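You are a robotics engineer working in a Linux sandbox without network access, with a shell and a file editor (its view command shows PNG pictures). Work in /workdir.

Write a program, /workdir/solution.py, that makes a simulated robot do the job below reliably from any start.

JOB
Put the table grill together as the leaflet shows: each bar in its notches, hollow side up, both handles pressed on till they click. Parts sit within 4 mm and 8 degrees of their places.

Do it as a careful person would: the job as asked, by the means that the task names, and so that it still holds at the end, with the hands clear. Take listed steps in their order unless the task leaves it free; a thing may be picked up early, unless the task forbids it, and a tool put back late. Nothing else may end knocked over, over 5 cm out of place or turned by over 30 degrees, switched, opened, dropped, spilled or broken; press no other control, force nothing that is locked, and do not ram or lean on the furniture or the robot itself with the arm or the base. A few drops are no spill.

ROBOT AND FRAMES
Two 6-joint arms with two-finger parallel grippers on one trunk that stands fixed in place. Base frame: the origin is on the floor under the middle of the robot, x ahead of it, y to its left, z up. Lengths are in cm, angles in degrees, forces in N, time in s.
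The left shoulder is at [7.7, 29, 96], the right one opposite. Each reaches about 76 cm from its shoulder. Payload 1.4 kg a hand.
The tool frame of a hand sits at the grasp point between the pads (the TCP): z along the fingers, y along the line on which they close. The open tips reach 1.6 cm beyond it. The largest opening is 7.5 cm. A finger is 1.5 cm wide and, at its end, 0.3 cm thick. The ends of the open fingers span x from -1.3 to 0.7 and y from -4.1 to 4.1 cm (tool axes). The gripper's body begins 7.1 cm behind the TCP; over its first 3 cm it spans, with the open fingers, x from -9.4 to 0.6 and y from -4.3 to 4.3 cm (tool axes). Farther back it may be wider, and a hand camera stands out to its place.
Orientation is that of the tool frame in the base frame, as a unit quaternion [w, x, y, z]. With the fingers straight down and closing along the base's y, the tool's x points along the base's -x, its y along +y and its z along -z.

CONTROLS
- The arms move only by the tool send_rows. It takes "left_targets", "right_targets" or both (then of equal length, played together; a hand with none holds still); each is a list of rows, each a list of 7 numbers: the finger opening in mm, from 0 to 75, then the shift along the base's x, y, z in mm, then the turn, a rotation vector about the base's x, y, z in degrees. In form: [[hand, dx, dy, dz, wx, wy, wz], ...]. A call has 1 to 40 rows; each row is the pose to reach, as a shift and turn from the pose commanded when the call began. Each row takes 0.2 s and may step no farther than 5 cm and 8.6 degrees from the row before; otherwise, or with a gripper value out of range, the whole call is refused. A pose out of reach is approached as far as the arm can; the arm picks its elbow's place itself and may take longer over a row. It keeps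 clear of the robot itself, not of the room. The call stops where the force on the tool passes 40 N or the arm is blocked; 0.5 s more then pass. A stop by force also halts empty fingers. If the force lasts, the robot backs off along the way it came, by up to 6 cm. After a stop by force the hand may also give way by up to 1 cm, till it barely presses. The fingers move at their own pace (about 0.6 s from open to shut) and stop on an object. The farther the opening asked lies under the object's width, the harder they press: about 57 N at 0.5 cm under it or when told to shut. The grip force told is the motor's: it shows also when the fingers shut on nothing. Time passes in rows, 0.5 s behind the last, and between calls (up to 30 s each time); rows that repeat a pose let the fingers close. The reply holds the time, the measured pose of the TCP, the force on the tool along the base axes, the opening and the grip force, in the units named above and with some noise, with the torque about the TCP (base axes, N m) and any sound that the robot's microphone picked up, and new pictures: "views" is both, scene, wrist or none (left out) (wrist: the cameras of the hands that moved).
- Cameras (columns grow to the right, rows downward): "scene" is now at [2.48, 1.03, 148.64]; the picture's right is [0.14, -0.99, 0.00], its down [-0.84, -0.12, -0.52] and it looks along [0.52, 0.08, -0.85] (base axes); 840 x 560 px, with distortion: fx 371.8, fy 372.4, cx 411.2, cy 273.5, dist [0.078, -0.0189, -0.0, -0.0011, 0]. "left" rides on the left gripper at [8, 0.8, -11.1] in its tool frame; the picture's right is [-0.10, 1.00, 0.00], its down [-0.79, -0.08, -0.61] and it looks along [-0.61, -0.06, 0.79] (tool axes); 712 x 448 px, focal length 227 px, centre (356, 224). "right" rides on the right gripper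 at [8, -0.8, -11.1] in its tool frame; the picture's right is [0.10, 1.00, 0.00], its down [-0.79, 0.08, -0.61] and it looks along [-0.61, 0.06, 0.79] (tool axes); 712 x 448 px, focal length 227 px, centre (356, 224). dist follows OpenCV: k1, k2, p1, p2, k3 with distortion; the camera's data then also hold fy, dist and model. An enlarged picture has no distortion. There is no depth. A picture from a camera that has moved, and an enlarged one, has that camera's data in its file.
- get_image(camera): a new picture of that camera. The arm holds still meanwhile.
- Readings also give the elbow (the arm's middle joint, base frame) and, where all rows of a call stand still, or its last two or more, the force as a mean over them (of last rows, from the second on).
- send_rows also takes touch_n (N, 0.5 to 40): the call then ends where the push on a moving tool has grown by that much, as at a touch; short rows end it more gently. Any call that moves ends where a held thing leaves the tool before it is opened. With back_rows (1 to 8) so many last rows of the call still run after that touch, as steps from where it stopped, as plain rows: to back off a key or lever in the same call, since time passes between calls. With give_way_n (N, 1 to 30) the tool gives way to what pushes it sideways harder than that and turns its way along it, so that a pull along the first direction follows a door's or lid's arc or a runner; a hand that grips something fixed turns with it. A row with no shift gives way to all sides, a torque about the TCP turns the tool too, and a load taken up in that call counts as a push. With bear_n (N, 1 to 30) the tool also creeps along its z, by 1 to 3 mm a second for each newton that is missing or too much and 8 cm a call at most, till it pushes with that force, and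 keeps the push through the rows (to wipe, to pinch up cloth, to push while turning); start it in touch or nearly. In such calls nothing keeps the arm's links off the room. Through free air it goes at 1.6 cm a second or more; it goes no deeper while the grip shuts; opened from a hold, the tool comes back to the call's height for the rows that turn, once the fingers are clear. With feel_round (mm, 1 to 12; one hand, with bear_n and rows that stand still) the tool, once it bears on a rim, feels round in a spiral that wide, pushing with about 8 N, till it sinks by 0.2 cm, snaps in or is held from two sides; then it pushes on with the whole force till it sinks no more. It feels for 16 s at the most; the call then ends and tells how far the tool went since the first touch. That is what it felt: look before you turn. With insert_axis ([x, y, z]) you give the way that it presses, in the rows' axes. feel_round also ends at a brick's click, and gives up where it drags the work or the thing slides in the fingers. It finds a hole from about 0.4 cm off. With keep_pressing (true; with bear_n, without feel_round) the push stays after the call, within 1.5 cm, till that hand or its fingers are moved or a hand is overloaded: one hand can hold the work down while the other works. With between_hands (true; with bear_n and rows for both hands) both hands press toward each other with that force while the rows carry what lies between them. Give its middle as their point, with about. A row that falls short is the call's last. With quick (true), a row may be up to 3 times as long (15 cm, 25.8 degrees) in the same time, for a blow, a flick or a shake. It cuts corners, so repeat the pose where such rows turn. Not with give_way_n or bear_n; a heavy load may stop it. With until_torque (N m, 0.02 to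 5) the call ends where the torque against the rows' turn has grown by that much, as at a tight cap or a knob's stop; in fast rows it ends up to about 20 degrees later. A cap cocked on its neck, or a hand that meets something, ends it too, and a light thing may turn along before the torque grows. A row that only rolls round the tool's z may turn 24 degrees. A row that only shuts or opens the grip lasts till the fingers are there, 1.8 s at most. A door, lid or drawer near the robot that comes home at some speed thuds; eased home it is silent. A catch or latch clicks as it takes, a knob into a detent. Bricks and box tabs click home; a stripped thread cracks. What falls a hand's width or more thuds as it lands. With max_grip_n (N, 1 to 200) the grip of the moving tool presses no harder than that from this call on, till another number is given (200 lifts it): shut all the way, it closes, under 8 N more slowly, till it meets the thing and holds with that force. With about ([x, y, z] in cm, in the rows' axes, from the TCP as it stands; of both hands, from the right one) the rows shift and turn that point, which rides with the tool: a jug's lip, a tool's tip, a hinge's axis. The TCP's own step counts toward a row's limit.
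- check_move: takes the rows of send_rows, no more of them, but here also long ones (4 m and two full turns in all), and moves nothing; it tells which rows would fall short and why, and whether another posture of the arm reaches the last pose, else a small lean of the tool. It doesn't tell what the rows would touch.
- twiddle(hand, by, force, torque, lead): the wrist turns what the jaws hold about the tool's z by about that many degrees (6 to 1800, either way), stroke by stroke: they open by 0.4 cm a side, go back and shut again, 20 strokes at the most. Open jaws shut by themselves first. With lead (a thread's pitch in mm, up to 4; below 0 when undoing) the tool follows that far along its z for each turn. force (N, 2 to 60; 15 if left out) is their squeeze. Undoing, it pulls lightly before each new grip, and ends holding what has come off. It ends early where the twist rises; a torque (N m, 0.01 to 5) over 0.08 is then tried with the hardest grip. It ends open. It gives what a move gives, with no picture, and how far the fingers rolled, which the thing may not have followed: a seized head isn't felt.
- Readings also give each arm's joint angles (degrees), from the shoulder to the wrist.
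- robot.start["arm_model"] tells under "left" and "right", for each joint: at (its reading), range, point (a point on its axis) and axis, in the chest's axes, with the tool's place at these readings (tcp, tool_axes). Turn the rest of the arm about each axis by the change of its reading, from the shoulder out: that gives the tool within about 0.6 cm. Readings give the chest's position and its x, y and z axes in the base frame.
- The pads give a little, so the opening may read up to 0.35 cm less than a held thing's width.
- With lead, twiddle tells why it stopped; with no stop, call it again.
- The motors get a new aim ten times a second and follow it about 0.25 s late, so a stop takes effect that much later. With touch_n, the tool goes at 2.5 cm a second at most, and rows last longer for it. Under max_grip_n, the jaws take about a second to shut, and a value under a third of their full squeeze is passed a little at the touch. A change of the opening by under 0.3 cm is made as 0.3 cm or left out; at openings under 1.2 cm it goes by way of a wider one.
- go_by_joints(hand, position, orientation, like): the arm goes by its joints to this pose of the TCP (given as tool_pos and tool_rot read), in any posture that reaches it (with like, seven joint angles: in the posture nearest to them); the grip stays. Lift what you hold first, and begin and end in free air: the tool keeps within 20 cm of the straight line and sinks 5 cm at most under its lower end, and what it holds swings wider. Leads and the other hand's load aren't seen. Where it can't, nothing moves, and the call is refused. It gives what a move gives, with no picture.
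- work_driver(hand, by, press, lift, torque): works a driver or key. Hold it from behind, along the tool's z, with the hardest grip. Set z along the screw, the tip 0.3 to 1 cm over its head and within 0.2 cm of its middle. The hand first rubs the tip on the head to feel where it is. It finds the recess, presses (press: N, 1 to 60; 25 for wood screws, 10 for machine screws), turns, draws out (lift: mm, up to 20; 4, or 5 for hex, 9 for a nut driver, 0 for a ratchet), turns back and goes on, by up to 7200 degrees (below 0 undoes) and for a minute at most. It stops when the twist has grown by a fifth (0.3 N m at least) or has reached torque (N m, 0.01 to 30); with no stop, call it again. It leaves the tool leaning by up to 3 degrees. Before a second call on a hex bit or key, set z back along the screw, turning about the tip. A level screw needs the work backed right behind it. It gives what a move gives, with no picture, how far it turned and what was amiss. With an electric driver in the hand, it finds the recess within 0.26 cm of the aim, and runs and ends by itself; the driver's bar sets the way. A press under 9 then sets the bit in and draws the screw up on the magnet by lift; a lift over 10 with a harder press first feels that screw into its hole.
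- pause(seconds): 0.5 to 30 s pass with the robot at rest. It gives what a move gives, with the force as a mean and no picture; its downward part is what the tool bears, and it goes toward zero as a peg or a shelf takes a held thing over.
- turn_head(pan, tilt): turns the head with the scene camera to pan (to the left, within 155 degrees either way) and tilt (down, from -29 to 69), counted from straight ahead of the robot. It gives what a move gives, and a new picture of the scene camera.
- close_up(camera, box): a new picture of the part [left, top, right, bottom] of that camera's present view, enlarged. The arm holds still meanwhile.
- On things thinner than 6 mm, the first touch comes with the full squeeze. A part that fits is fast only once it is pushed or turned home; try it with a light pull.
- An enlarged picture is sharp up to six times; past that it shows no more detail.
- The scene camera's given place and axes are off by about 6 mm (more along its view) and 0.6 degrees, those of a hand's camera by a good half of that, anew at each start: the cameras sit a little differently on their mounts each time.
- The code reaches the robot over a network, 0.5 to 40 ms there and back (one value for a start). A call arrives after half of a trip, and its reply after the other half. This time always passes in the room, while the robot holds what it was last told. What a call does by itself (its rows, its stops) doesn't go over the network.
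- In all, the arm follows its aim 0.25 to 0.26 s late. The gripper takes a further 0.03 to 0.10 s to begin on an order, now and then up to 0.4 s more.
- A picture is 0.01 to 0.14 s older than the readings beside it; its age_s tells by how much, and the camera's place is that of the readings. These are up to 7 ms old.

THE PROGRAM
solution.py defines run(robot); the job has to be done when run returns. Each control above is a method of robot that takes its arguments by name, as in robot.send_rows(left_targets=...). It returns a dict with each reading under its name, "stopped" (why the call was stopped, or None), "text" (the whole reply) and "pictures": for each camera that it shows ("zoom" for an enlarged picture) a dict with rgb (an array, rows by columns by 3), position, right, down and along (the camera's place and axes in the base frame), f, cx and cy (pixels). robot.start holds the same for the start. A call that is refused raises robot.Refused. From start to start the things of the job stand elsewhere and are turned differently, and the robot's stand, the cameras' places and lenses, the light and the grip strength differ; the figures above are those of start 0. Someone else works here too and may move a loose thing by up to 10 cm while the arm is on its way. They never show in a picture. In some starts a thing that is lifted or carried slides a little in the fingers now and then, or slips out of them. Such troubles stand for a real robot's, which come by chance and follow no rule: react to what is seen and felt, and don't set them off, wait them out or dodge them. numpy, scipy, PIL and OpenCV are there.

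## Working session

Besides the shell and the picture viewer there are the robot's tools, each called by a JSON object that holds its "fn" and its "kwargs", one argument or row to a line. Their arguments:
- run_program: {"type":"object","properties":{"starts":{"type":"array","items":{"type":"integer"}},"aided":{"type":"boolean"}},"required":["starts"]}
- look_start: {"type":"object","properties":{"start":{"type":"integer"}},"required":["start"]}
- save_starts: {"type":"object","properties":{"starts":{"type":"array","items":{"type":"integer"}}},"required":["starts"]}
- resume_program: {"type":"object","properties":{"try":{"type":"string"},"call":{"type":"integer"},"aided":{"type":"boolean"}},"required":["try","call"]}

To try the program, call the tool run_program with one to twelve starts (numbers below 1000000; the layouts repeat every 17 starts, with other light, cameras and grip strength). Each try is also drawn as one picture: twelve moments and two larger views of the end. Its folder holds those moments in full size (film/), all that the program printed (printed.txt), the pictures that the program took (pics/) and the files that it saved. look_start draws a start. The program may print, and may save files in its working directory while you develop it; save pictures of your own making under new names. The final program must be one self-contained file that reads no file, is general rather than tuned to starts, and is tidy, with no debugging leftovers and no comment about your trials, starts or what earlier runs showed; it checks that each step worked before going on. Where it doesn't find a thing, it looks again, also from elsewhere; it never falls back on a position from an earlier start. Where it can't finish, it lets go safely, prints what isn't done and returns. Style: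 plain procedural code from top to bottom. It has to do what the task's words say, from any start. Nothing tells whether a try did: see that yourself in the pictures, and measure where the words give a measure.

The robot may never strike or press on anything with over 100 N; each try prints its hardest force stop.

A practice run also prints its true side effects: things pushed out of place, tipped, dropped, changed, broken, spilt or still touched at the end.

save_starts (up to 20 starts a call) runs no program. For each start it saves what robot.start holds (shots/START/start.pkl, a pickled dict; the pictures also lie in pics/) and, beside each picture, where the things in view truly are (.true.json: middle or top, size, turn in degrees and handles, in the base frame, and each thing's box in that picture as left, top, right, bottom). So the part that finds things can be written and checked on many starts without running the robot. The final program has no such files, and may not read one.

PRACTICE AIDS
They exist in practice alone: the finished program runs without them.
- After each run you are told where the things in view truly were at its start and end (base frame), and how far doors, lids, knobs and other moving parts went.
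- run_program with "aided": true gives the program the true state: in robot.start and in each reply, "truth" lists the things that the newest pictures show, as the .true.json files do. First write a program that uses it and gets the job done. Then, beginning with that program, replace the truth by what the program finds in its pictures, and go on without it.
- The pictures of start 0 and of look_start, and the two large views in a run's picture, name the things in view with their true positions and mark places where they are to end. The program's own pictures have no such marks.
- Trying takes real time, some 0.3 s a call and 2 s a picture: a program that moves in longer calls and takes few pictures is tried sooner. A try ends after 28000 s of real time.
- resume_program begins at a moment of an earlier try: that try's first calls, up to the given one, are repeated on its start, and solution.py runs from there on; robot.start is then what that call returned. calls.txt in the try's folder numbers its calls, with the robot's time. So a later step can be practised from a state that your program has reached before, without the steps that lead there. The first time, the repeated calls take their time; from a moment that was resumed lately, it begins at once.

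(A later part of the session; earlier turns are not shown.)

```bash
cd /workdir && cat src/p3.py src/p4.py
```

```text
# ---------------------------------------------------------------- the survey by the head camera

CELL = .25
GRID = np.stack(np.meshgrid(np.arange(22, 94, CELL), np.arange(-60, 66, CELL), indexing='ij'), 2)
ON_TABLE = (.6, .6, .06, .3, .3, 5)  # likely errors of a part that lies flat
ASKEW = (.7, .7, .7, 7, 7, 5)  # and of one that lies on something


def grid_at(height):
    return np.dstack([GRID, np.full(GRID.shape[:2], TABLE + height)])


def top_view(view, layer, height):
    """A layer of the picture as seen from above, true for things at this height over the table."""
    pixels = np.float32(project(view, grid_at(height)))
    return cv2.remap(layer, pixels, None, cv2.INTER_LINEAR, borderMode=cv2.BORDER_REPLICATE)


def enlarged(robot, whole, corners):
    """An enlarged picture of the head camera that covers these points."""
    pixels = project(whole, corners)
    low, high = np.maximum(pixels.min(0), 0), np.minimum(pixels.max(0), whole['size'])
    return robot.close_up(camera='scene', box=[int(v) for v in (*low, *high)])['pictures']['zoom']


def stitched(tiles):
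    """Joins enlarged pictures that were taken from one place."""
    f = max(tile['f'] for tile in tiles)
    corners = np.array([(np.array([u, v]) - (tile['cx'], tile['cy'])) * f / tile['f']
                        for tile in tiles for u, v in ((0, 0), tile['rgb'].shape[1::-1])])
    centre, size = -corners.min(0), np.ptp(corners, axis=0).astype(int)
    total, weights = 0, 1e-6
    for tile in tiles:
        scale = f / tile['f']
        shift = centre - .5 - scale * (np.array([tile['cx'], tile['cy']]) - .5)
        ramp = np.minimum(np.arange(tile['rgb'].shape[1]), np.arange(tile['rgb'].shape[1])[::-1]) + 1.
        layers = np.float32(np.dstack([tile['rgb'], np.ones(tile['rgb'].shape[:2])]) * ramp[:, None])
        layers = cv2.warpAffine(layers, np.column_stack([scale * np.eye(2), shift]), tuple(size), flags=cv2.INTER_CUBIC)
        total, weights = total + layers[..., :3], weights + np.maximum(layers[..., 3:], 0)
    return dict(tiles[0], rgb=np.clip(total / weights, 0, 255), f=f, cx=centre[0], cy=centre[1])


def colour_layers(view):
    """How much each pixel looks like steel, copper or black paint, judged against the table's wood."""
    image = view['image']
    warmth, light = image[..., 0] - image[..., 2], image[..., 1]
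    warmth, light = (layer - np.median(top_view(view, layer, 0)[40:170, 110:390]) for layer in (warmth, light))
    steel, copper = np.clip(-warmth / .15 - .3, 0, 1), np.clip(warmth / .15 - .6, 0, 1)
    black = steel * np.clip(-light / .3 - .7, 0, 1)
    odd = np.maximum(steel, copper) > .8
    wood = cv2.erode(np.uint8(top_view(view, np.float32(~odd & (light > -.3)), 0) > .5), np.ones((5, 5), np.uint8))
    labels, stats = cv2.connectedComponentsWithStats(wood)[1:3]
    large = (wood > 0) & (stats[labels, cv2.CC_STAT_AREA] > stats[1:, cv2.CC_STAT_AREA].max() / 10)
    return {'grill': black, 'pan': steel, 'grate': steel, 'gutter': steel, 'bar': steel,
            'cup': copper, 'handle': copper, 'odd': odd, 'dim': light < -.12,
            'table': silhouette(wood.shape[::-1], [np.argwhere(large)[:, ::-1]])}


def silhouette(size, outlines):
    mask = np.zeros(size[::-1], np.uint8)
    for pixels in outlines:
        cv2.fillConvexPoly(mask, cv2.convexHull(np.int32(pixels * 8)), 1, shift=3)
    return mask


def covered(view, kind, place):
    return silhouette(view['size'], [project(view, apply(place, solid)) for solid in SHAPES[kind]['solids']])


def unexplained(view, things):
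    """The pixels that belong to none of these things."""
    known = sum(covered(view, thing['kind'], thing['pose']) for thing in things)
    return cv2.dilate(known, np.ones((7, 7), np.uint8)) == 0


def contrast_mask(mask, width):
    """Weights that take the mean inside the mask less the mean of a band around it."""
    band = cv2.dilate(mask, np.ones((2 * width + 1,) * 2, np.uint8)) - mask
    return np.float32(mask / max(mask.sum(), 1) - band / max(band.sum(), 1))


def guesses(view, kind, colours, table):
    """Poses on the table where the colours suit this kind of part, best first."""
    height, eye = (6 if kind == 'grill' else 1.3), view['pose'][:3, 3]
    top = top_view(view, colours, height)
    half = int((SHAPES[kind]['radius'] + 3) / CELL)
    yaws = {'grill': range(-40, 41, 5), 'cup': [0], 'handle': range(0, 180, 20)}.get(kind, range(0, 180, 4))
    scores = []
    for yaw in yaws:
        rays = [apply(resting(kind, 55, 0, yaw), solid) - eye for solid in SHAPES[kind]['solids']]
        shadows = [eye + ray * (TABLE + height - eye[2]) / ray[:, 2:] - (55, 0, 0) for ray in rays]
        mask = silhouette((2 * half + 1,) * 2, [shadow[:, 1::-1] / CELL + half for shadow in shadows])
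        scores.append(cv2.filter2D(top, -1, contrast_mask(mask, 4)))
    best, which = np.max(scores, 0) * table * (GRID[..., 0] < 88), np.argmax(scores, 0)
    found = []
    while best.max() > .25 and len(found) < COUNTS[kind] + (4 if kind in LONG else 2):
        cell = np.unravel_index(best.argmax(), best.shape)
        found.append(resting(kind, *GRID[cell], yaws[which[cell]]))
        outline = (apply(found[-1], SHAPES[kind]['corners'])[:, :2] - GRID[0, 0]) / CELL
        best[cv2.dilate(silhouette(best.shape[::-1], [outline[:, ::-1]]), np.ones((7, 7), np.uint8)) > 0] = 0
    return found


def obstacle_points(view, layers, things):
    """Points on whatever else stands on the table: columns that are unlike bare wood from foot to top."""
    unknown = unexplained(view, things)
    tops = cv2.morphologyEx(np.float32(layers['odd'] & unknown), cv2.MORPH_OPEN, np.ones((7, 7), np.uint8))
    sides = np.float32((layers['odd'] | layers['dim']) & unknown)
    standing, heights = layers['table'] > 0, np.zeros(GRID.shape[:2])
    for height in np.arange(0, 8.1, .5):
        standing &= top_view(view, sides, height) > .5
        heights[standing & (top_view(view, tops, height) > .5)] = height
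    heights, cells = cv2.dilate(heights, np.ones((3, 3), np.uint8))[::3, ::3], GRID[::3, ::3]
    return np.vstack([np.column_stack([cells[heights > drop], TABLE + heights[heights > drop] - drop])
                      for drop in np.arange(0, 8, 1.5)])


def new_thing(kind, place):
    return {'kind': kind, 'pose': place, 'slot': None}


def bodies_of(things):
    return [(SHAPES[thing['kind']], thing['pose']) for thing in things]


def assembly(world):
    """The grill and the parts that sit in it."""
    return [thing for thing in world['things'] if thing['kind'] == 'grill' or thing['slot'] is not None]


def head_view(robot, world, pan):
    """One large picture of the table, with the camera's pose trued up on the grill, and the grill's pose."""
    world['head'] = make_view(robot.turn_head(pan=pan, tilt=55)['pictures']['scene'])
    view = make_view(stitched([enlarged(robot, world['head'], box((24, 95), ys, (TABLE,)))
                               for ys in ((0, 66), (-60, 8))]))
    known, bodies, layers = world['things'][0]['pose'], bodies_of(assembly(world)), colour_layers(view)
    fits = [fit(view, [(shape, guess @ inv(known) @ place) for shape, place in bodies], guess, (1, 1, 1.2, .8, .8, 3))
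            for guess in [known, *guesses(view, 'grill', layers['grill'], layers['table'])]]
    seen, score = max(fits, key=second)
    if score < .5:
        raise Trouble('the grill is not to be seen')
    grill = resting('grill', *seen[:2, 3], yaw_of(seen))
    view['pose'] = world['head']['pose'] = grill @ inv(seen) @ view['pose']
    return view, grill


def overlap(kind, place, other):
    """Whether a part at this place would share its room with another thing."""
    points = apply(inv(other['pose']) @ place, SHAPES[kind]['points'])
    corners = SHAPES[other['kind']]['corners']
    return ((points > corners.min(0) - .2) & (points < corners.max(0) + .2)).all(1).mean() > .3


def best_lie(view, kind, place, screens):
    """The most likely pose for a part about here, which may lie any way up, flat or askew."""
    x, y, _ = apply(place, SHAPES[kind]['middle'])
    starts = [resting(kind, x, y, yaw_of(place) + turn, roll) for roll in ROLLS[kind]
              for turn in (range(0, 180, 30) if kind in ROUND and roll % 180 else [0])]
    tries = [(start, ON_TABLE, 1) for start in starts]
    tries += [(moved(start, (0, 0, 1)), ASKEW, .7) for start in starts if kind not in ROUND]
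    fits = [(fit_part(view, kind, start, spread, screens)[0], trust) for start, spread, trust in tries]
    fits.append((fit_part(view, kind, starts[0], ON_TABLE, screens, rough=False)[0], .9))
    return max(fits, key=lambda item: item[1] * evidence(view, kind, item[0], screens))[0]


def find_on_table(view, layers, things, fallen):
    """Adds the parts that are still missing from things: those that lie as usual, or else those that fell."""
    screens, unknown, candidates = bodies_of(things), unexplained(view, things), []
    for kind in missing(things):
        colours = layers[kind] * unknown if fallen else layers[kind]
        for guess in guesses(view, kind, colours, layers['table']):
            if fallen:
                places = [best_lie(view, kind, guess, screens)]
            else:  # a wide search can end on the gap between two parts, so the narrow one is a second choice
                starts = [moved(guess, (0, 0, 0, 0, 0, turn)) for turn in ((0, 180) if kind == 'handle' else (0,))]
                places = [max((fit_part(view, kind, start, ON_TABLE, screens, rough) for start in starts), key=second)[0]
                          for rough in (True, False)]
            for place, cost in zip(places, (0, .15)):
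                score = match(view, SHAPES[kind], place, screens)
                colour = (contrast_mask(covered(view, kind, place), 6) * colours).sum()
                if score > .52 and score + colour > 1.13 or fallen and score > .65 and colour > .15:
                    candidates.append((score + colour - cost, kind, place))
    for _, kind, place in sorted(candidates, key=first, reverse=True):
        if kind in missing(things) and not any(overlap(kind, place, other) for other in things[1:]):
            things.append(new_thing(kind, place))


def missing(things):
    return [kind for kind, count in COUNTS.items() if sum(thing['kind'] == kind for thing in things) < count]


# ---------------------------------------------------------------- the arms

UPPER, FORE, WRIST, HAND, OFFSET, BEND = 26.4, 25.22, 7.38, 16.65, 4.4, 13.76
LOW = np.array([-148, -88, 24, -88, 2, -118.])  # the elbow stays bent, as a straight arm can get stuck
HIGH = np.array([173, 118, 175, 88, 178, 118.])
BODY_FRONT = 15.3  # low down, the hand has to stay ahead of this x
SHUT = .03  # fingers that are closer than this hold nothing
PARKED = np.array([-65, 10, 85, 70, 90, 0.])
STIFFNESS = np.array([80, 80, 80, 10, 10, 10.])  # in N m per radian
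PLAY = np.array([.18, .1, .04, .05, .05, .05])  # how far a link can be to either side of its motor
FRICTION = np.array([.6, .4, .85, .85, .72, .7])  # how far a moving link trails its command
LOAD_FRICTION = np.array([0, 3.5, .5, .4, .65, 0])  # how that grows with the joint's give under load
SCATTER = np.array([.08, .15, .25, .2, .12, .12])  # how much it differs from move to move
TOLERANCE = np.array([.05, .05, .2, .9, .9, .45])
MISREADING = np.array([.7, 1.2, 1.2, 2, 2, 2.5, .8, .8, .6])  # likely error of each joint and of the arm's place


def tool(place, yaw, tilt):
    """Fingers down and closing across the yaw, then tilted forward about their closing line."""
    return flat(*place, yaw) @ pose(turn=(0, 180 - tilt, 0))


def forward(side, joints):
    pitch = joints[1] + joints[2] + joints[3]
    links = np.radians([joints[1], joints[1] + joints[2] - BEND, pitch])
    lengths = (UPPER, FORE, WRIST)
    return (flat(6, 30 * side, 96, -side * joints[0])
            @ pose((2 + np.sin(links) @ lengths, 0, np.cos(links) @ lengths), (0, pitch, 0))
            @ pose(turn=(side * (90 - joints[4]), 0, 0)) @ pose(turn=(0, 0, -side * joints[5]))
            @ pose((OFFSET, 0, HAND)))


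def inverse(side, poses):
    """Joint angles for an array of tool poses, and the reach that is to spare."""
    x, y, z, place = np.moveaxis(poses[..., :3, :], -1, 0)
    wrist = place - HAND * z - OFFSET * x - (6, 30 * side, 96)
    bearing = np.arctan2(wrist[..., 1], wrist[..., 0])
    ahead = np.stack([np.cos(bearing), np.sin(bearing), 0 * bearing], -1)
    pitch = np.arctan2((z * ahead).sum(-1), z[..., 2]) % (2 * np.pi)
    out = (wrist * ahead).sum(-1) - 2 - WRIST * np.sin(pitch)
    up = wrist[..., 2] - WRIST * np.cos(pitch)
    elbow = np.arccos(np.clip((out ** 2 + up ** 2 - UPPER ** 2 - FORE ** 2) / (2 * UPPER * FORE), -1, .975))
    shoulder = np.arctan2(out, up) - np.arctan2(FORE * np.sin(elbow), UPPER + FORE * np.cos(elbow))
    axis = np.cos(pitch)[..., None] * ahead - np.sin(pitch)[..., None] * (0, 0, 1)
    joints = [-side * bearing, shoulder, elbow, pitch - shoulder - elbow,
              side * np.arcsin(np.clip(np.cross(ahead, z)[..., 2], -1, 1)),
              side * np.arctan2((axis * y).sum(-1), (axis * x).sum(-1))]
    return np.degrees(np.stack(joints, -1)) + (0, 0, BEND, -BEND, 90, 0), UPPER + FORE - np.hypot(out, up)


def true_pose(arm, joints=None):
    """Where the tool really is at these motor angles, as far as the hand camera has shown."""
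    joints = arm['joints'] if joints is None else joints
    return moved(forward(arm['side'], joints + arm['error'][:6]), arm['error'][6:])


def joints_for(arm, poses):
    poses = np.array(poses)
    poses[..., :3, 3] -= arm['error'][6:]
    joints, spare = inverse(arm['side'], poses)
    return joints - arm['error'][:6], spare


def within_limits(joints):
    return np.clip(joints, LOW + 2.5, HIGH - 2.5)


def jacobian(arm, joints, hold=np.eye(4)):
    """How the tool, or a frame that it holds, moves for a degree of each joint."""
    here = true_pose(arm, joints) @ hold
    return np.column_stack([step_between(here, true_pose(arm, joints + .01 * unit) @ hold) / .01 for unit in np.eye(6)])


def give(arm, joints, force):
    """How far each joint yields to a force at the held part, or at the tool."""
    return np.degrees(np.degrees(force @ jacobian(arm, joints, arm['hold'])[:3] / 100) / STIFFNESS)


def new_arm(name, side):
    return {'name': name, 'side': side, 'joints': PARKED, 'error': np.zeros(9), 'extra': np.zeros((3, 6)),
            'opening': 7.5, 'load': None, 'hold': np.eye(4), 'parked': True, 'lost': True, 'clicked': False}


def take_readings(arm, reply):
    name = arm['name']
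    motors = np.delete(reply[name + '_joint angles'], 2)
    miss = reply[name + '_tool_pos'] - forward(arm['side'], motors)[:3, 3]
    arm['motors'] = motors + np.linalg.pinv(jacobian(arm, motors)[:3], .05) @ miss
    arm['joints'] = np.clip(arm['joints'], arm['motors'] - PLAY, arm['motors'] + PLAY)
    arm['gap'] = reply[name + '_opening']


def rows_between(side, start, end):
    """Joint commands that lead from start to end in steps which a row can take."""
    step = step_between(forward(side, start), forward(side, end))
    if norm(step[:3]) < 4.8 and norm(step[3:]) < 6.3:
        return [end]
    return rows_between(side, start, (start + end) / 2) + rows_between(side, (start + end) / 2, end)


def send(robot, arm, commands):
    """Sends joint commands as rows, and notices stops, clicks and a lost load."""
    name, side, commands = arm['name'], arm['side'], np.clip(commands, LOW + .7, HIGH - .7)
    rows = [row for pair in zip([arm['command'], *commands], commands) for row in rows_between(side, *pair)]
    arm['parked'] = False
    while rows:
        batch, rows, origin = rows[:20], rows[20:], forward(side, arm['command'])
        steps = [step_between(origin, forward(side, row)) * (10, 10, 10, 1, 1, 1) for row in batch]
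        targets = [[10. * arm['opening'], *step.tolist()] for step in steps]
        reply = robot.send_rows(views='none', **{name + '_targets': targets})
        take_readings(arm, reply)
        arm['command'] = arm['motors'] if reply['stopped'] else batch[-1]
        arm['clicked'] |= 'snap' in reply['text'] or 'click' in reply['text']
        if arm['load'] and ('left the tool' in reply['text'] or arm['gap'] < max(arm['grasp']['width'] - .7, SHUT)):
            raise Trouble('the %s slipped out of the fingers' % let_go(arm)['kind'])
        if reply['stopped']:
            raise Trouble('the %s arm %s' % (name, reply['stopped']))


def go_by_joints(robot, arm, joints):
    """Moves straight to these joint angles, which also fixes the commanded pose anew."""
    place = forward(arm['side'], joints)
    x, y, z, w = Rotation.from_matrix(place[:3, :3]).as_quat().tolist()
    take_readings(arm, robot.go_by_joints(hand=arm['name'], position=place[:3, 3].tolist(), orientation=[w, x, y, z],
                                          like=np.insert(joints, 2, 0).tolist()))
    arm['command'] = joints


def let_go(arm):
    """Notes that the hand no longer holds its part, and gives that part."""
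    thing = arm['load']
    arm.update(load=None, hold=np.eye(4))
    return thing


def weight_of(arm):
    return WEIGHTS[arm['load']['kind']] if arm['load'] else 0


def command_for(arm, joints, heading=np.zeros(6, int)):
    """The command that bears the load at these angles, and overcomes the friction along the heading."""
    soft = give(arm, joints, (0, 0, -1))
    lead = heading * (FRICTION + LOAD_FRICTION * abs(soft)) + arm['extra'][heading, range(6)]
    return joints - (weight_of(arm) + .3) * soft + lead


def resting_command(arm, joints, heading):
    """The command to rest with. Friction bears part of a heavy load, as a long lead would count as a block."""
    neutral, sinking = command_for(arm, joints), command_for(arm, joints, np.array([0, 1, 1, 1, 0, 0]))
    return neutral + .5 * (weight_of(arm) > 3) * (sinking - neutral) + 2.5 * PLAY * heading


def drive(robot, arm, path, free=True):
    """Follows joint angles and then rests; a move through free air teaches how far to lead each joint."""
    path = within_limits([arm['joints'], *path])
    commands, heading = [], np.zeros(6, int)
    for index, joints in enumerate(path):
        change = path[min(index + 2, len(path) - 1)] - joints
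        heading = np.where(abs(change) > .01, np.sign(change), heading).astype(int)
        commands.append(command_for(arm, joints, heading))
    send(robot, arm, commands + [commands[-1]] + [resting_command(arm, path[-1], heading)] * free)
    arm['joints'] = np.clip(path[max(len(path) - 4, 0)], arm['motors'] - PLAY, arm['motors'] + PLAY)
    if free and abs(path[-1] - arm['joints']).max() > 6:
        go_by_joints(robot, arm, command_for(arm, within_limits(joints_for(arm, true_pose(arm))[0])))
        raise Trouble('the %s arm fell short' % arm['name'])
    if free:
        short = np.clip(path[-1] - arm['joints'], -.8, .8) * abs(heading)
        arm['extra'][heading, range(6)] = np.clip(arm['extra'][heading, range(6)] + .5 * short, -1.2, 1.2)


def push_down(robot, arm, force):
    """Leads the joints just so far that the hand pushes straight down with this force, then eases off."""
    idle, newton = command_for(arm, arm['joints']), give(arm, arm['joints'], (0, 0, -1))
    forces = np.linspace(0, weight_of(arm) + force, int(force / 3) + 4)[1:]
    forces = [*forces, forces[-1], forces[-1], *np.maximum(forces[::-2], weight_of(arm)), weight_of(arm)]
    send(robot, arm, [idle + push * newton for push in forces])


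def eased(count):
    return (1 - np.cos(np.pi * np.arange(1, count + 1) / count)) / 2


def line(arm, start, end):
    """Joint angles along a straight line between two tool poses."""
    step = step_between(start, end)
    count = int(max(norm(step[:3]) / 2.8, norm(step[3:]) / 4)) + 2
    return within_limits(joints_for(arm, [moved(start, share * step) for share in (0, *eased(count))])[0])


def sweep(start, end):
    """Joint angles that change evenly from start to end."""
    count = int(abs((end - start) / (3, 3.5, 4, 4, 4, 4)).max()) + 2
    return start + eased(count)[:, None] * (end - start)


def carried(arm, joints=None):
    """The pose of the held part, or of the tool if it is empty."""
    return true_pose(arm, joints) @ arm['hold']


def tolerance(arm):
    return TOLERANCE * (1, 1, 1, 1, 1, 20 if arm['load'] and arm['load']['kind'] in ROUND else 1)


def misfit(arm, goal, joints=None):
    return norm(step_between(carried(arm, joints), goal) / tolerance(arm))


def fine_step(arm, goal):
    """Joint angles for a nearby goal. On the last bit, only joints that gain more than they scatter take part."""
    slopes = jacobian(arm, arm['joints'], arm['hold']) / tolerance(arm)[:, None]
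    miss = step_between(carried(arm), goal) / tolerance(arm)
    sizes, choices = norm(slopes, axis=0), []
    scatter = SCATTER * sizes * (1 if norm(goal[:3, 3] - carried(arm)[:3, 3]) < .8 else .4)
    for used in map(np.array, list(itertools.product((0, 1), repeat=6))[1:]):
        gain = np.linalg.solve((slopes * used).T @ (slopes * used) + np.diag((.025 * sizes) ** 2), (slopes * used).T)
        choices.append((miss @ (miss - slopes @ gain @ miss) + used @ scatter ** 2, gain))
    gain = min(choices, key=first)[1]
    joints = arm['joints'] + gain @ miss
    return joints + gain @ (step_between(carried(arm, joints), goal) / tolerance(arm))


def glide(robot, arm, joints, free=True):
    """One short and slow move."""
    count = int(norm(carried(arm, joints)[:3, 3] - carried(arm)[:3, 3]) / .8) + 1
    drive(robot, arm, arm['joints'] + eased(count)[:, None] * (joints - arm['joints']), free)


def settle(robot, arm, goal, limit=3.0, rounds=4):
    """Corrects the held part, or the empty tool, towards the goal; tells whether there is no more to gain."""
    for _ in range(rounds):
        joints = fine_step(arm, goal)
        if misfit(arm, goal) ** 2 - misfit(arm, goal, joints) ** 2 < limit ** 2:
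            return True
        glide(robot, arm, joints)
    return False


def on_arc(arm, gate, height):
    """The pose about this high over the gate from which the shoulder alone lowers the load through it."""
    slope = jacobian(arm, arm['joints'], arm['hold'])[:, 1]
    return moved(gate, slope / slope[2] * np.clip(carried(arm)[2, 3] - gate[2, 3], height - .1, height + .3))


def sink(robot, arm, level):
    """Lowers the load to this level with the shoulder alone, whose scatter is then along the way."""
    slope = jacobian(arm, arm['joints'], arm['hold'])[2, 1]
    glide(robot, arm, arm['joints'] + np.eye(6)[1] * (level - carried(arm)[2, 3]) / slope, free=False)


def set_fingers(robot, arm, opening):
    arm['opening'] = opening
    send(robot, arm, [command_for(arm, arm['joints'])] * 3)


@functools.lru_cache
def hand_shape(opening, with_camera=True):
    """Fingers, body and camera in the tool frame, with a margin round all but the fingers."""
    camera = [apply(pose((8.05, 0, -11.06), (0, -37.7, 0)), box((-1.6, 1.6), (-2.5, 2.5), (-3.4, -.2))),
              box((0, 8), (-2, 2), (-15.5, -12.5))]
    return make_shape(finger_shapes(opening) + [box((-9.7, .9), (-4.6, 4.6), (-20, -6.8))] + camera * with_camera, 2)


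def hand_view(robot, arm):
    """A picture of the hand camera, and the parts of the hand that screen it."""
    view, place = make_view(robot.get_image(camera=arm['name'])['pictures'][arm['name']]), true_pose(arm)
    view['pose'] = place @ arm['mount']
    return view, [(hand_shape(round(arm['gap'], 1), False), place)]


def locate(arm, view, screens, things):
    """Matches the known things to a hand picture, and so learns how the arm misreads its pose."""
    if len(visible_edges(view, bodies_of(things), screens)) < 100:
        return screens
    slopes = np.hstack([jacobian(arm, arm['joints']), np.eye(6)[:, :3]])
    doubt = arm['doubt'] + np.diag((.25 * MISREADING) ** 2)
    spread = np.sqrt(np.diag(slopes @ doubt @ slopes.T))
    camera = view['pose']
    frame, score = fit(view, bodies_of(things), camera, spread, screens)
    if score < .45:
        arm['lost'] = True
        raise Trouble('the %s hand camera does not show what it should' % arm['name'])
    view['pose'] = camera @ inv(frame) @ camera
    gain = doubt @ slopes.T @ inv(slopes @ doubt @ slopes.T + 1e-6 * np.eye(6))
    for _ in range(3):
        arm['error'] = arm['error'] + gain @ step_between(true_pose(arm), view['pose'] @ inv(arm['mount']))
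    arm['doubt'] = doubt - gain @ slopes @ doubt
    return [(shape, view['pose'] @ inv(camera) @ place) for shape, place in screens]
```

```bash
cd /workdir && cat src/p5.py
```

```text
# ---------------------------------------------------------------- choosing hands, grasps and stopovers

# Where the parts belong, in the grill's frame and in the leaflet's order.
SLOTS = ([('pan', flat(0, 0, 3.9)), ('grate', flat(0, 0, 6.33)), ('cup', flat(-10.3, 0, 3.0)),
          ('gutter', flat(-9.36, 0, 7.16, 90))] + [('bar', flat(0, y, 9.08)) for y in NOTCHES]
         + [('handle', flat(0, y, 9.7)) for y in (-14.33, 14.33)])

# The way in, from the slot: where a part waits first, and then for each narrow passage
# the height at which it is lined up and the height at which it has to be right.
WAITS = {'pan': (-.3, 0, 8.2), 'grate': (0, 0, 7.0), 'cup': (-1.6, 0, 2.4), 'gutter': (-1.6, 0, 2.4),
         'bar': (0, 0, 3.4), 'handle': (0, 0, 3.8)}
GATES = {'pan': [(3.0, 2.2), (1.3, .7), (.45, 0)], 'grate': [(4.8, 3.9), (1.2, .2)], 'cup': [(1.2, .5)],
         'gutter': [(1.35, .65), (.4, 0)], 'bar': [(2.0, 1.25)], 'handle': [(2.5, 1.8)]}
FINGERTIP = pose((.62, 0, 1.42))
NO_POINTS = np.zeros((0, 3))


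# The roll at which a part is laid down when it was taken upright, on its side or upside down.
# From a slant it tips on to the next better lie by itself.
LAID_AT = {'cup': (0, 90, 118), 'gutter': (0, 28, 118), 'bar': (0, 28, 118), 'handle': (0, 88.5, 88.5)}


def grasp(kind, place, yaw, tilt, opening, width, cost=0.0, roll=None, release=None):
    """A grasp, given for the part as it rests on the table, and kept in the part's frame."""
    return {'pose': inv(resting(kind, 0, 0, 0, roll)) @ tool(np.add(place, (0, 0, TABLE)), yaw, tilt),
            'opening': opening, 'width': width, 'release': release or opening,
            'cost': cost + .004 * max(tilt - 36, 0) ** 2}


GRASPS = {
    'pan': [grasp('pan', (-.4, 0, 2.1), 0, tilt, 7, 5) for tilt in range(30, 50, 2)],
    'grate': ([grasp('grate', (-.4, 0, 2.2), 0, tilt, 7, 4.76) for tilt in range(30, 52, 3)]
              + [grasp('grate', (0, -1, 2.2), 90, tilt, 3, .82) for tilt in range(30, 52, 3)]),
    'cup': ([grasp('cup', (-.3, 0, 2.7), 0, tilt, 5.6, 3.9) for tilt in range(10, 50, 6)]
            + [grasp('cup', (0, -.6, 2.4), yaw, tilt, 5.6, 3.9, 1, 90)
               for yaw in (90, -90) for tilt in range(-35, 36, 7)]
            + [grasp('cup', (0, 0, 2.6), yaw, tilt, 5.6, 3.9, 1, 180) for yaw in (90, -90) for tilt in (-15, 30, 40)]),
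    'gutter': ([grasp('gutter', (-2.6, y, 2.0), 0, tilt, 1.5, .15, .001 * (tilt - 15) ** 2)
                for y in (1.14, -1.14) for tilt in range(-25, 40, 10)]
               + [grasp('gutter', (-x, 0, 2.0), 0, tilt, width + 1.4, width, 1, roll)
                  for roll, width in ((90, 1.6), (-90, 1.6), (180, 2.4)) for x in (3, 7) for tilt in (0, 15, 30)]),
    'bar': ([grasp('bar', (-x, 0, 2.45), 0, tilt, 3.4, 2, .03 * x * x, release=2.6)
             for x in (2, 3.5, 5) for tilt in (10, 20, 30, 38, 44, 50)]
            + [grasp('bar', (-3.5, y, 3.0), 0, tilt, 1.3, .2, 5) for y in (.92, -.92) for tilt in (15, 30, 44)]
            + [grasp('bar', (-7.3, 0, 2.05), 0, tilt, 3.4, 2.05, 1, roll)
               for roll in (90, -90, 180) for tilt in (-15, 0, 15, 30)]),
    'handle': ([grasp('handle', (0, .3, 2.05), yaw, tilt, 4.4, 2.8, 2 * (abs(tilt) > 30))
                for yaw in (90, -90) for tilt in (-40, *range(-30, 31, 5), 38, 46)]
               + [grasp('handle', (.6 * k, 0, 2.05), 90 + 90 * k, tilt, 6.4, 4.65, 4)
                  for k in (1, -1) for tilt in (20, 32, 44)]
               + [grasp('handle', (-.3, 0, 3.2), 0, tilt, 4.4, 2.9, 1, 0) for tilt in (15, 30, 45)]),
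}


def twins(kind, place):
    """The turns about its own axis that leave a part at this place looking the same."""
    step = 10 if kind in ROUND and abs(place[2, 2]) > .7 else 180
    return np.array([flat(0, 0, 0, yaw) for yaw in range(0, 360, step)])


def points_of(thing):
    return apply(thing['pose'], SHAPES[thing['kind']]['points'])


def on_table(thing):
    return points_of(thing)[:, 2].min() < TABLE + 2.5


def all_but(things, *left_out):
    return [thing for thing in things if not any(thing is other for other in left_out)]


def solid_points(world, *left_out):
    return np.vstack([world['obstacles'], *map(points_of, all_but(world['things'], *left_out))])


def columns(points):
    """The points, and more of them underneath."""
    return np.vstack([points - (0, 0, down) for down in (0, 2.5, 5, 8)])


def gap_to(shape, place, points):
    """The distance from the shape at this place to the nearest of the points, up to 2 cm."""
    local, corners = apply(inv(place), points), shape['corners']
    near = ((local > corners.min(0) - 2) & (local < corners.max(0) + 2)).all(1)
    return depth(shape, local[near]).min(initial=2)


def barrier(margin, least, scale):
    return np.where(margin > least, (scale / np.maximum(margin, least)) ** 2, np.inf)


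def reach_cost(arm, poses, rise):
    """Grows as tool poses, or the poses this much higher, come near the limits of the arm."""
    raised = poses.copy()
    raised[..., 2, 3] += rise
    joints, spare = joints_for(arm, np.array([poses, raised]))
    margin = np.minimum(joints - LOW, np.minimum(HIGH, (75, *HIGH[1:])) - joints).min((0, -1))
    return barrier(spare.min(0), .3, 1.5) + barrier(margin, 3, 7)


def room_cost(place, opening, points):
    """Grows as the hand, on its way down to this pose, comes near the table, the robot or the points."""
    hand = hand_shape(opening)
    points = points[norm(points - place[:3, 3], axis=1) < 25]
    over_table = apply(place, np.vstack(hand['solids'][4:]))[:, 2].min() - TABLE
    gap = gap_to(hand, place, columns(points))
    before_robot = apply(place, hand['corners'])[:, 0].min() - BODY_FRONT
    return barrier(min(over_table, before_robot, gap), .12, .4)


def grasp_costs(arm, kind, place, rise, points=None, fingers='opening'):
    """For each grasp of a part at this place: the cost, and the best of the tool poses that give it."""
    poses = place @ twins(kind, place)[:, None] @ np.array([option['pose'] for option in GRASPS[kind]])
    costs = np.where(poses[..., 2, 2] < -.25, reach_cost(arm, poses, rise), np.inf)
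    if points is not None:
        for twin, index in np.argwhere(np.isfinite(costs)):
            costs[twin, index] += room_cost(poses[twin, index], GRASPS[kind][index][fingers], points)
    best, each = costs.argmin(0), np.arange(costs.shape[1])
    return costs[best, each] + [option['cost'] / 2 for option in GRASPS[kind]], poses[best, each]


def rests_on_rim(kind, place):
    """Whether a pan or grate at this place in the grill's frame lies firmly on the rim."""
    points = SHAPES['grill']['points']
    points = apply(inv(place), points[points[:, 2] > RIM - .01])[:, :2]
    points = points[(abs(points) < SHAPES[kind]['points'][:, :2].max(0) - .9).all(1)]
    return len(points) > 5 and ConvexHull(points, qhull_options='QJ').equations[:, 2].max() < -1.6


@functools.lru_cache
def rim_spots(kind):
    spots = [flat(x, y, RIM, yaw) for x in range(-6, 1, 2) for y in range(-10, 11, 2) for yaw in range(-80, 91, 10)]
    return [spot for spot in spots if rests_on_rim(kind, spot)]


def lie_of(thing):
    """0 for a part that is upright, 1 for one on its side, 2 for one that is upside down."""
    return int(np.digitize(-thing['pose'][2, 2], (-.7, .7)))


def must_be_tipped(thing):
    return lie_of(thing) > (thing['kind'] in ROUND)


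def cells_of(points):
    return np.clip(np.int32((points[:, :2] - GRID[0, 0]) / CELL), 0, np.array(GRID.shape[:2]) - 1)


def free_room(world, thing, keep_clear):
    """For each cell of the table, the distance to the nearest other thing or point that has to stay clear."""
    outlines = [cells_of(apply(other['pose'], solid))[:, ::-1]
                for other in all_but(world['things'], thing) for solid in SHAPES[other['kind']]['solids']]
    free = 1 - silhouette(world['table'].shape[::-1], outlines)
    free[tuple(cells_of(np.vstack([world['obstacles'], keep_clear])).T)] = 0
    return CELL * cv2.distanceTransform(free, cv2.DIST_L2, 5) * world['table']


def stopovers(world, thing, keep_clear=NO_POINTS):
    """Places where a part could be laid down for a while, each with a cost that grows the tighter it is there."""
    kind, grill = thing['kind'], world['things'][0]['pose']
    if kind in FLAT:
        return [(grill @ spot, 0) for spot in rim_spots(kind)]
    roll, step, room = LAID_AT[kind][lie_of(thing)], 2 if kind in LONG else 3, free_room(world, thing, keep_clear)
    yaws = range(0, 360, 30) if roll else range(0, 180, 15) if kind in LONG else [0]
    spots = [resting(kind, x, y, yaw, roll) for x in range(34, 71, step) for y in range(-45, 52, step) for yaw in yaws]
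    gaps = [room[tuple(cells_of(apply(spot, SHAPES[kind]['points'])).T)].min() for spot in spots]
    return [(spot, max(4 / gap ** 2 - 1, 0)) for spot, gap in zip(spots, gaps) if gap > .8]


def plan_move(world, thing, goal, keep_clear=NO_POINTS):
    """The next leg for a part: straight to the goal, or to a stopover from where the goal is easier.

    With no goal, to any stopover. Gives the cost of the whole way, the arm, the grasp, and
    the tool's poses for taking and for leaving the part; the last item tells a stopover."""
    kind, arms, points = thing['kind'], world['arms'], solid_points(world, thing)
    rise = WAITS[kind][2]
    take, take_poses = map(np.array, zip(*[grasp_costs(arm, kind, thing['pose'], 4, points) for arm in arms]))

    def leg(cost, leave, leave_poses, stopover):
        a, g = np.unravel_index((take + leave).argmin(), take.shape)
        return {'cost': take[a, g] + leave[a, g] + cost, 'arm': arms[a], 'grasp': GRASPS[kind][g],
                'take': take_poses[a, g], 'leave': leave_poses[a, g], 'stopover': stopover}

    def onward(costs):
        return 0 if goal is None else (costs + seat).min() + 2

    best = {'cost': np.inf}
    if goal is not None:
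        seat, seat_poses = map(np.array, zip(*[grasp_costs(arm, kind, goal, rise, points, 'release') for arm in arms]))
        best = leg(0, seat, seat_poses, False)
    if best['cost'] < 9 or not np.isfinite(take.min()):
        return best
    spots = stopovers(world, thing, keep_clear)
    rough = [np.array([grasp_costs(arm, kind, spot, 3)[0] for arm in arms]) + tight for spot, tight in spots]
    bounds = [(take + costs).min() + onward(costs) for costs in rough]
    for tried, index in enumerate(np.argsort(bounds)):
        if bounds[index] >= best['cost'] or tried >= (25 if best['cost'] < 30 else 120):
            break
        spot, tight = spots[index]
        costs, poses = map(np.array, zip(*[grasp_costs(arm, kind, spot, 3, points) for arm in arms]))
        best = min(best, leg(onward(costs + tight), costs + tight, poses, True), key=lambda item: item['cost'])
    return best


def spot_for_load(world, arm):
    """The easiest place to lay the held part down again, just as the hand holds it."""
    thing, points = arm['load'], solid_points(world, arm['load'])
    thing['pose'] = arm['origin']
    spots = [(spot @ twin, tight) for spot, tight in stopovers(world, thing) for twin in twins(thing['kind'], spot)]
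    spots, costs = map(np.array, zip((arm['origin'], 2), *spots))
    tools = spots @ inv(arm['hold'])
    costs = costs + np.where(tools[:, 2, 2] < -.25, reach_cost(arm, tools, 3), np.inf)
    return spots[min([0, *np.argsort(costs)[:300]],
                     key=lambda index: costs[index] + room_cost(tools[index], arm['grasp']['release'], points))]


def lies_loose(thing):
    return thing['kind'] != 'grill' and thing['slot'] is None


def hook_point(kind, place, back):
    """Where the fingertips catch a flat part to draw it back: behind the pan's wall, or in a slot of the grate."""
    way = (back @ place[:3, :3])[:2]
    x, y = way * ({'pan': (2.8, 5.7), 'grate': (5.1, 9)}[kind] / (abs(way) + 1e-9)).min()
    return apply(place, np.array([x, y // 2 * 2 + 1 if kind == 'grate' else y, 0]))


def pulls(arm, thing, points):
    """Ways to get at a part: where it lies, or for a flat one, after a pull with the fingertips towards the robot.

    Each has its cost, the tool's poses during the pull, and the bodies that need room."""
    kind, place = thing['kind'], thing['pose']
    bearing = np.degrees(np.arctan2(place[1, 3] - 30 * arm['side'], place[0, 3] - 6))
    ways = itertools.product((0, -20, 20), range(4, 17, 2)) if kind in FLAT else []
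    for swing, distance in [(0, 0), *ways]:
        back = -flat(0, 0, 0, bearing + swing)[:3, 0]
        shifts = np.linspace(0, distance, distance // 2 + 1)[:, None] * back
        costs, poses = grasp_costs(arm, kind, moved(place, shifts[-1]), 4, points)
        cost, path = 2 * costs.min() + .1 * distance + .02 * abs(swing), []
        room = [(hand_shape(GRASPS[kind][costs.argmin()]['opening']), poses[costs.argmin()])]
        if distance and cost < 20:
            tools = np.array([[tool(tip, bearing + swing, tilt) @ inv(FINGERTIP) for tilt in range(26, 50)]
                              for tip in hook_point(kind, place, back) + shifts])
            efforts = reach_cost(arm, tools, 4) + np.arange(24) / 15
            path = [row[effort.argmin()] for row, effort in zip(tools, efforts)]
            room += [(hand_shape(0), step) for step in path]
            room += [(SHAPES[kind], moved(place, shift)) for shift in shifts[1:]]
            cost += efforts[0].min() + barrier(min(gap_to(shape, step, points) for shape, step in room[1:]), .4, 1)
        yield {'cost': cost, 'arm': arm, 'path': path, 'room': room}


def plan_access(world, thing):
    """The best way to get at a part that is hard to take, with the loose parts that must give way first."""
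    others = [other for other in world['things'] if lies_loose(other) and other is not thing]
    points = solid_points(world, thing, *others)
    ways = [way for arm in world['arms'] for way in pulls(arm, thing, points) if way['cost'] < 40]
    for way in ways:
        way['blockers'] = [other for other in others
                           if any(gap_to(shape, place, points_of(other)) < .7 for shape, place in way['room'])]
    return min(ways, key=lambda way: way['cost'] + 3 * len(way['blockers']), default=None)


def way_out(world, arm):
    """Tool poses that slide a part which was just gripped on the table out from under whatever overhangs it."""
    shape, place, points = SHAPES[arm['load']['kind']], carried(arm), solid_points(world, arm['load'])
    shadow = points[points[:, 2] > TABLE + 2.5] * (1, 1, 0) + (0, 0, place[2, 3] + .1)
    if not on_table(arm['load']) or gap_to(shape, place, shadow) > .4:
        return []
    for distance, lift, bearing in itertools.product(range(1, 12), (2.6, .9), range(0, 360, 30)):
        shifts = np.linspace(0, distance, distance + 1)[:, None] * flat(0, 0, 0, bearing)[:3, 0]
        path = np.array([moved(true_pose(arm), shift + (0, 0, lift)) for shift in shifts])
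        if (gap_to(shape, moved(place, shifts[-1]), shadow) > 1 and np.isfinite(reach_cost(arm, path[-1], 4))
                and all(gap_to(shape, step @ arm['hold'], points) > .2 for step in path)
                and gap_to(hand_shape(arm['grasp']['opening']), path[-1], points) > .2):
            return [path[0], path[-1]]
    return []
```

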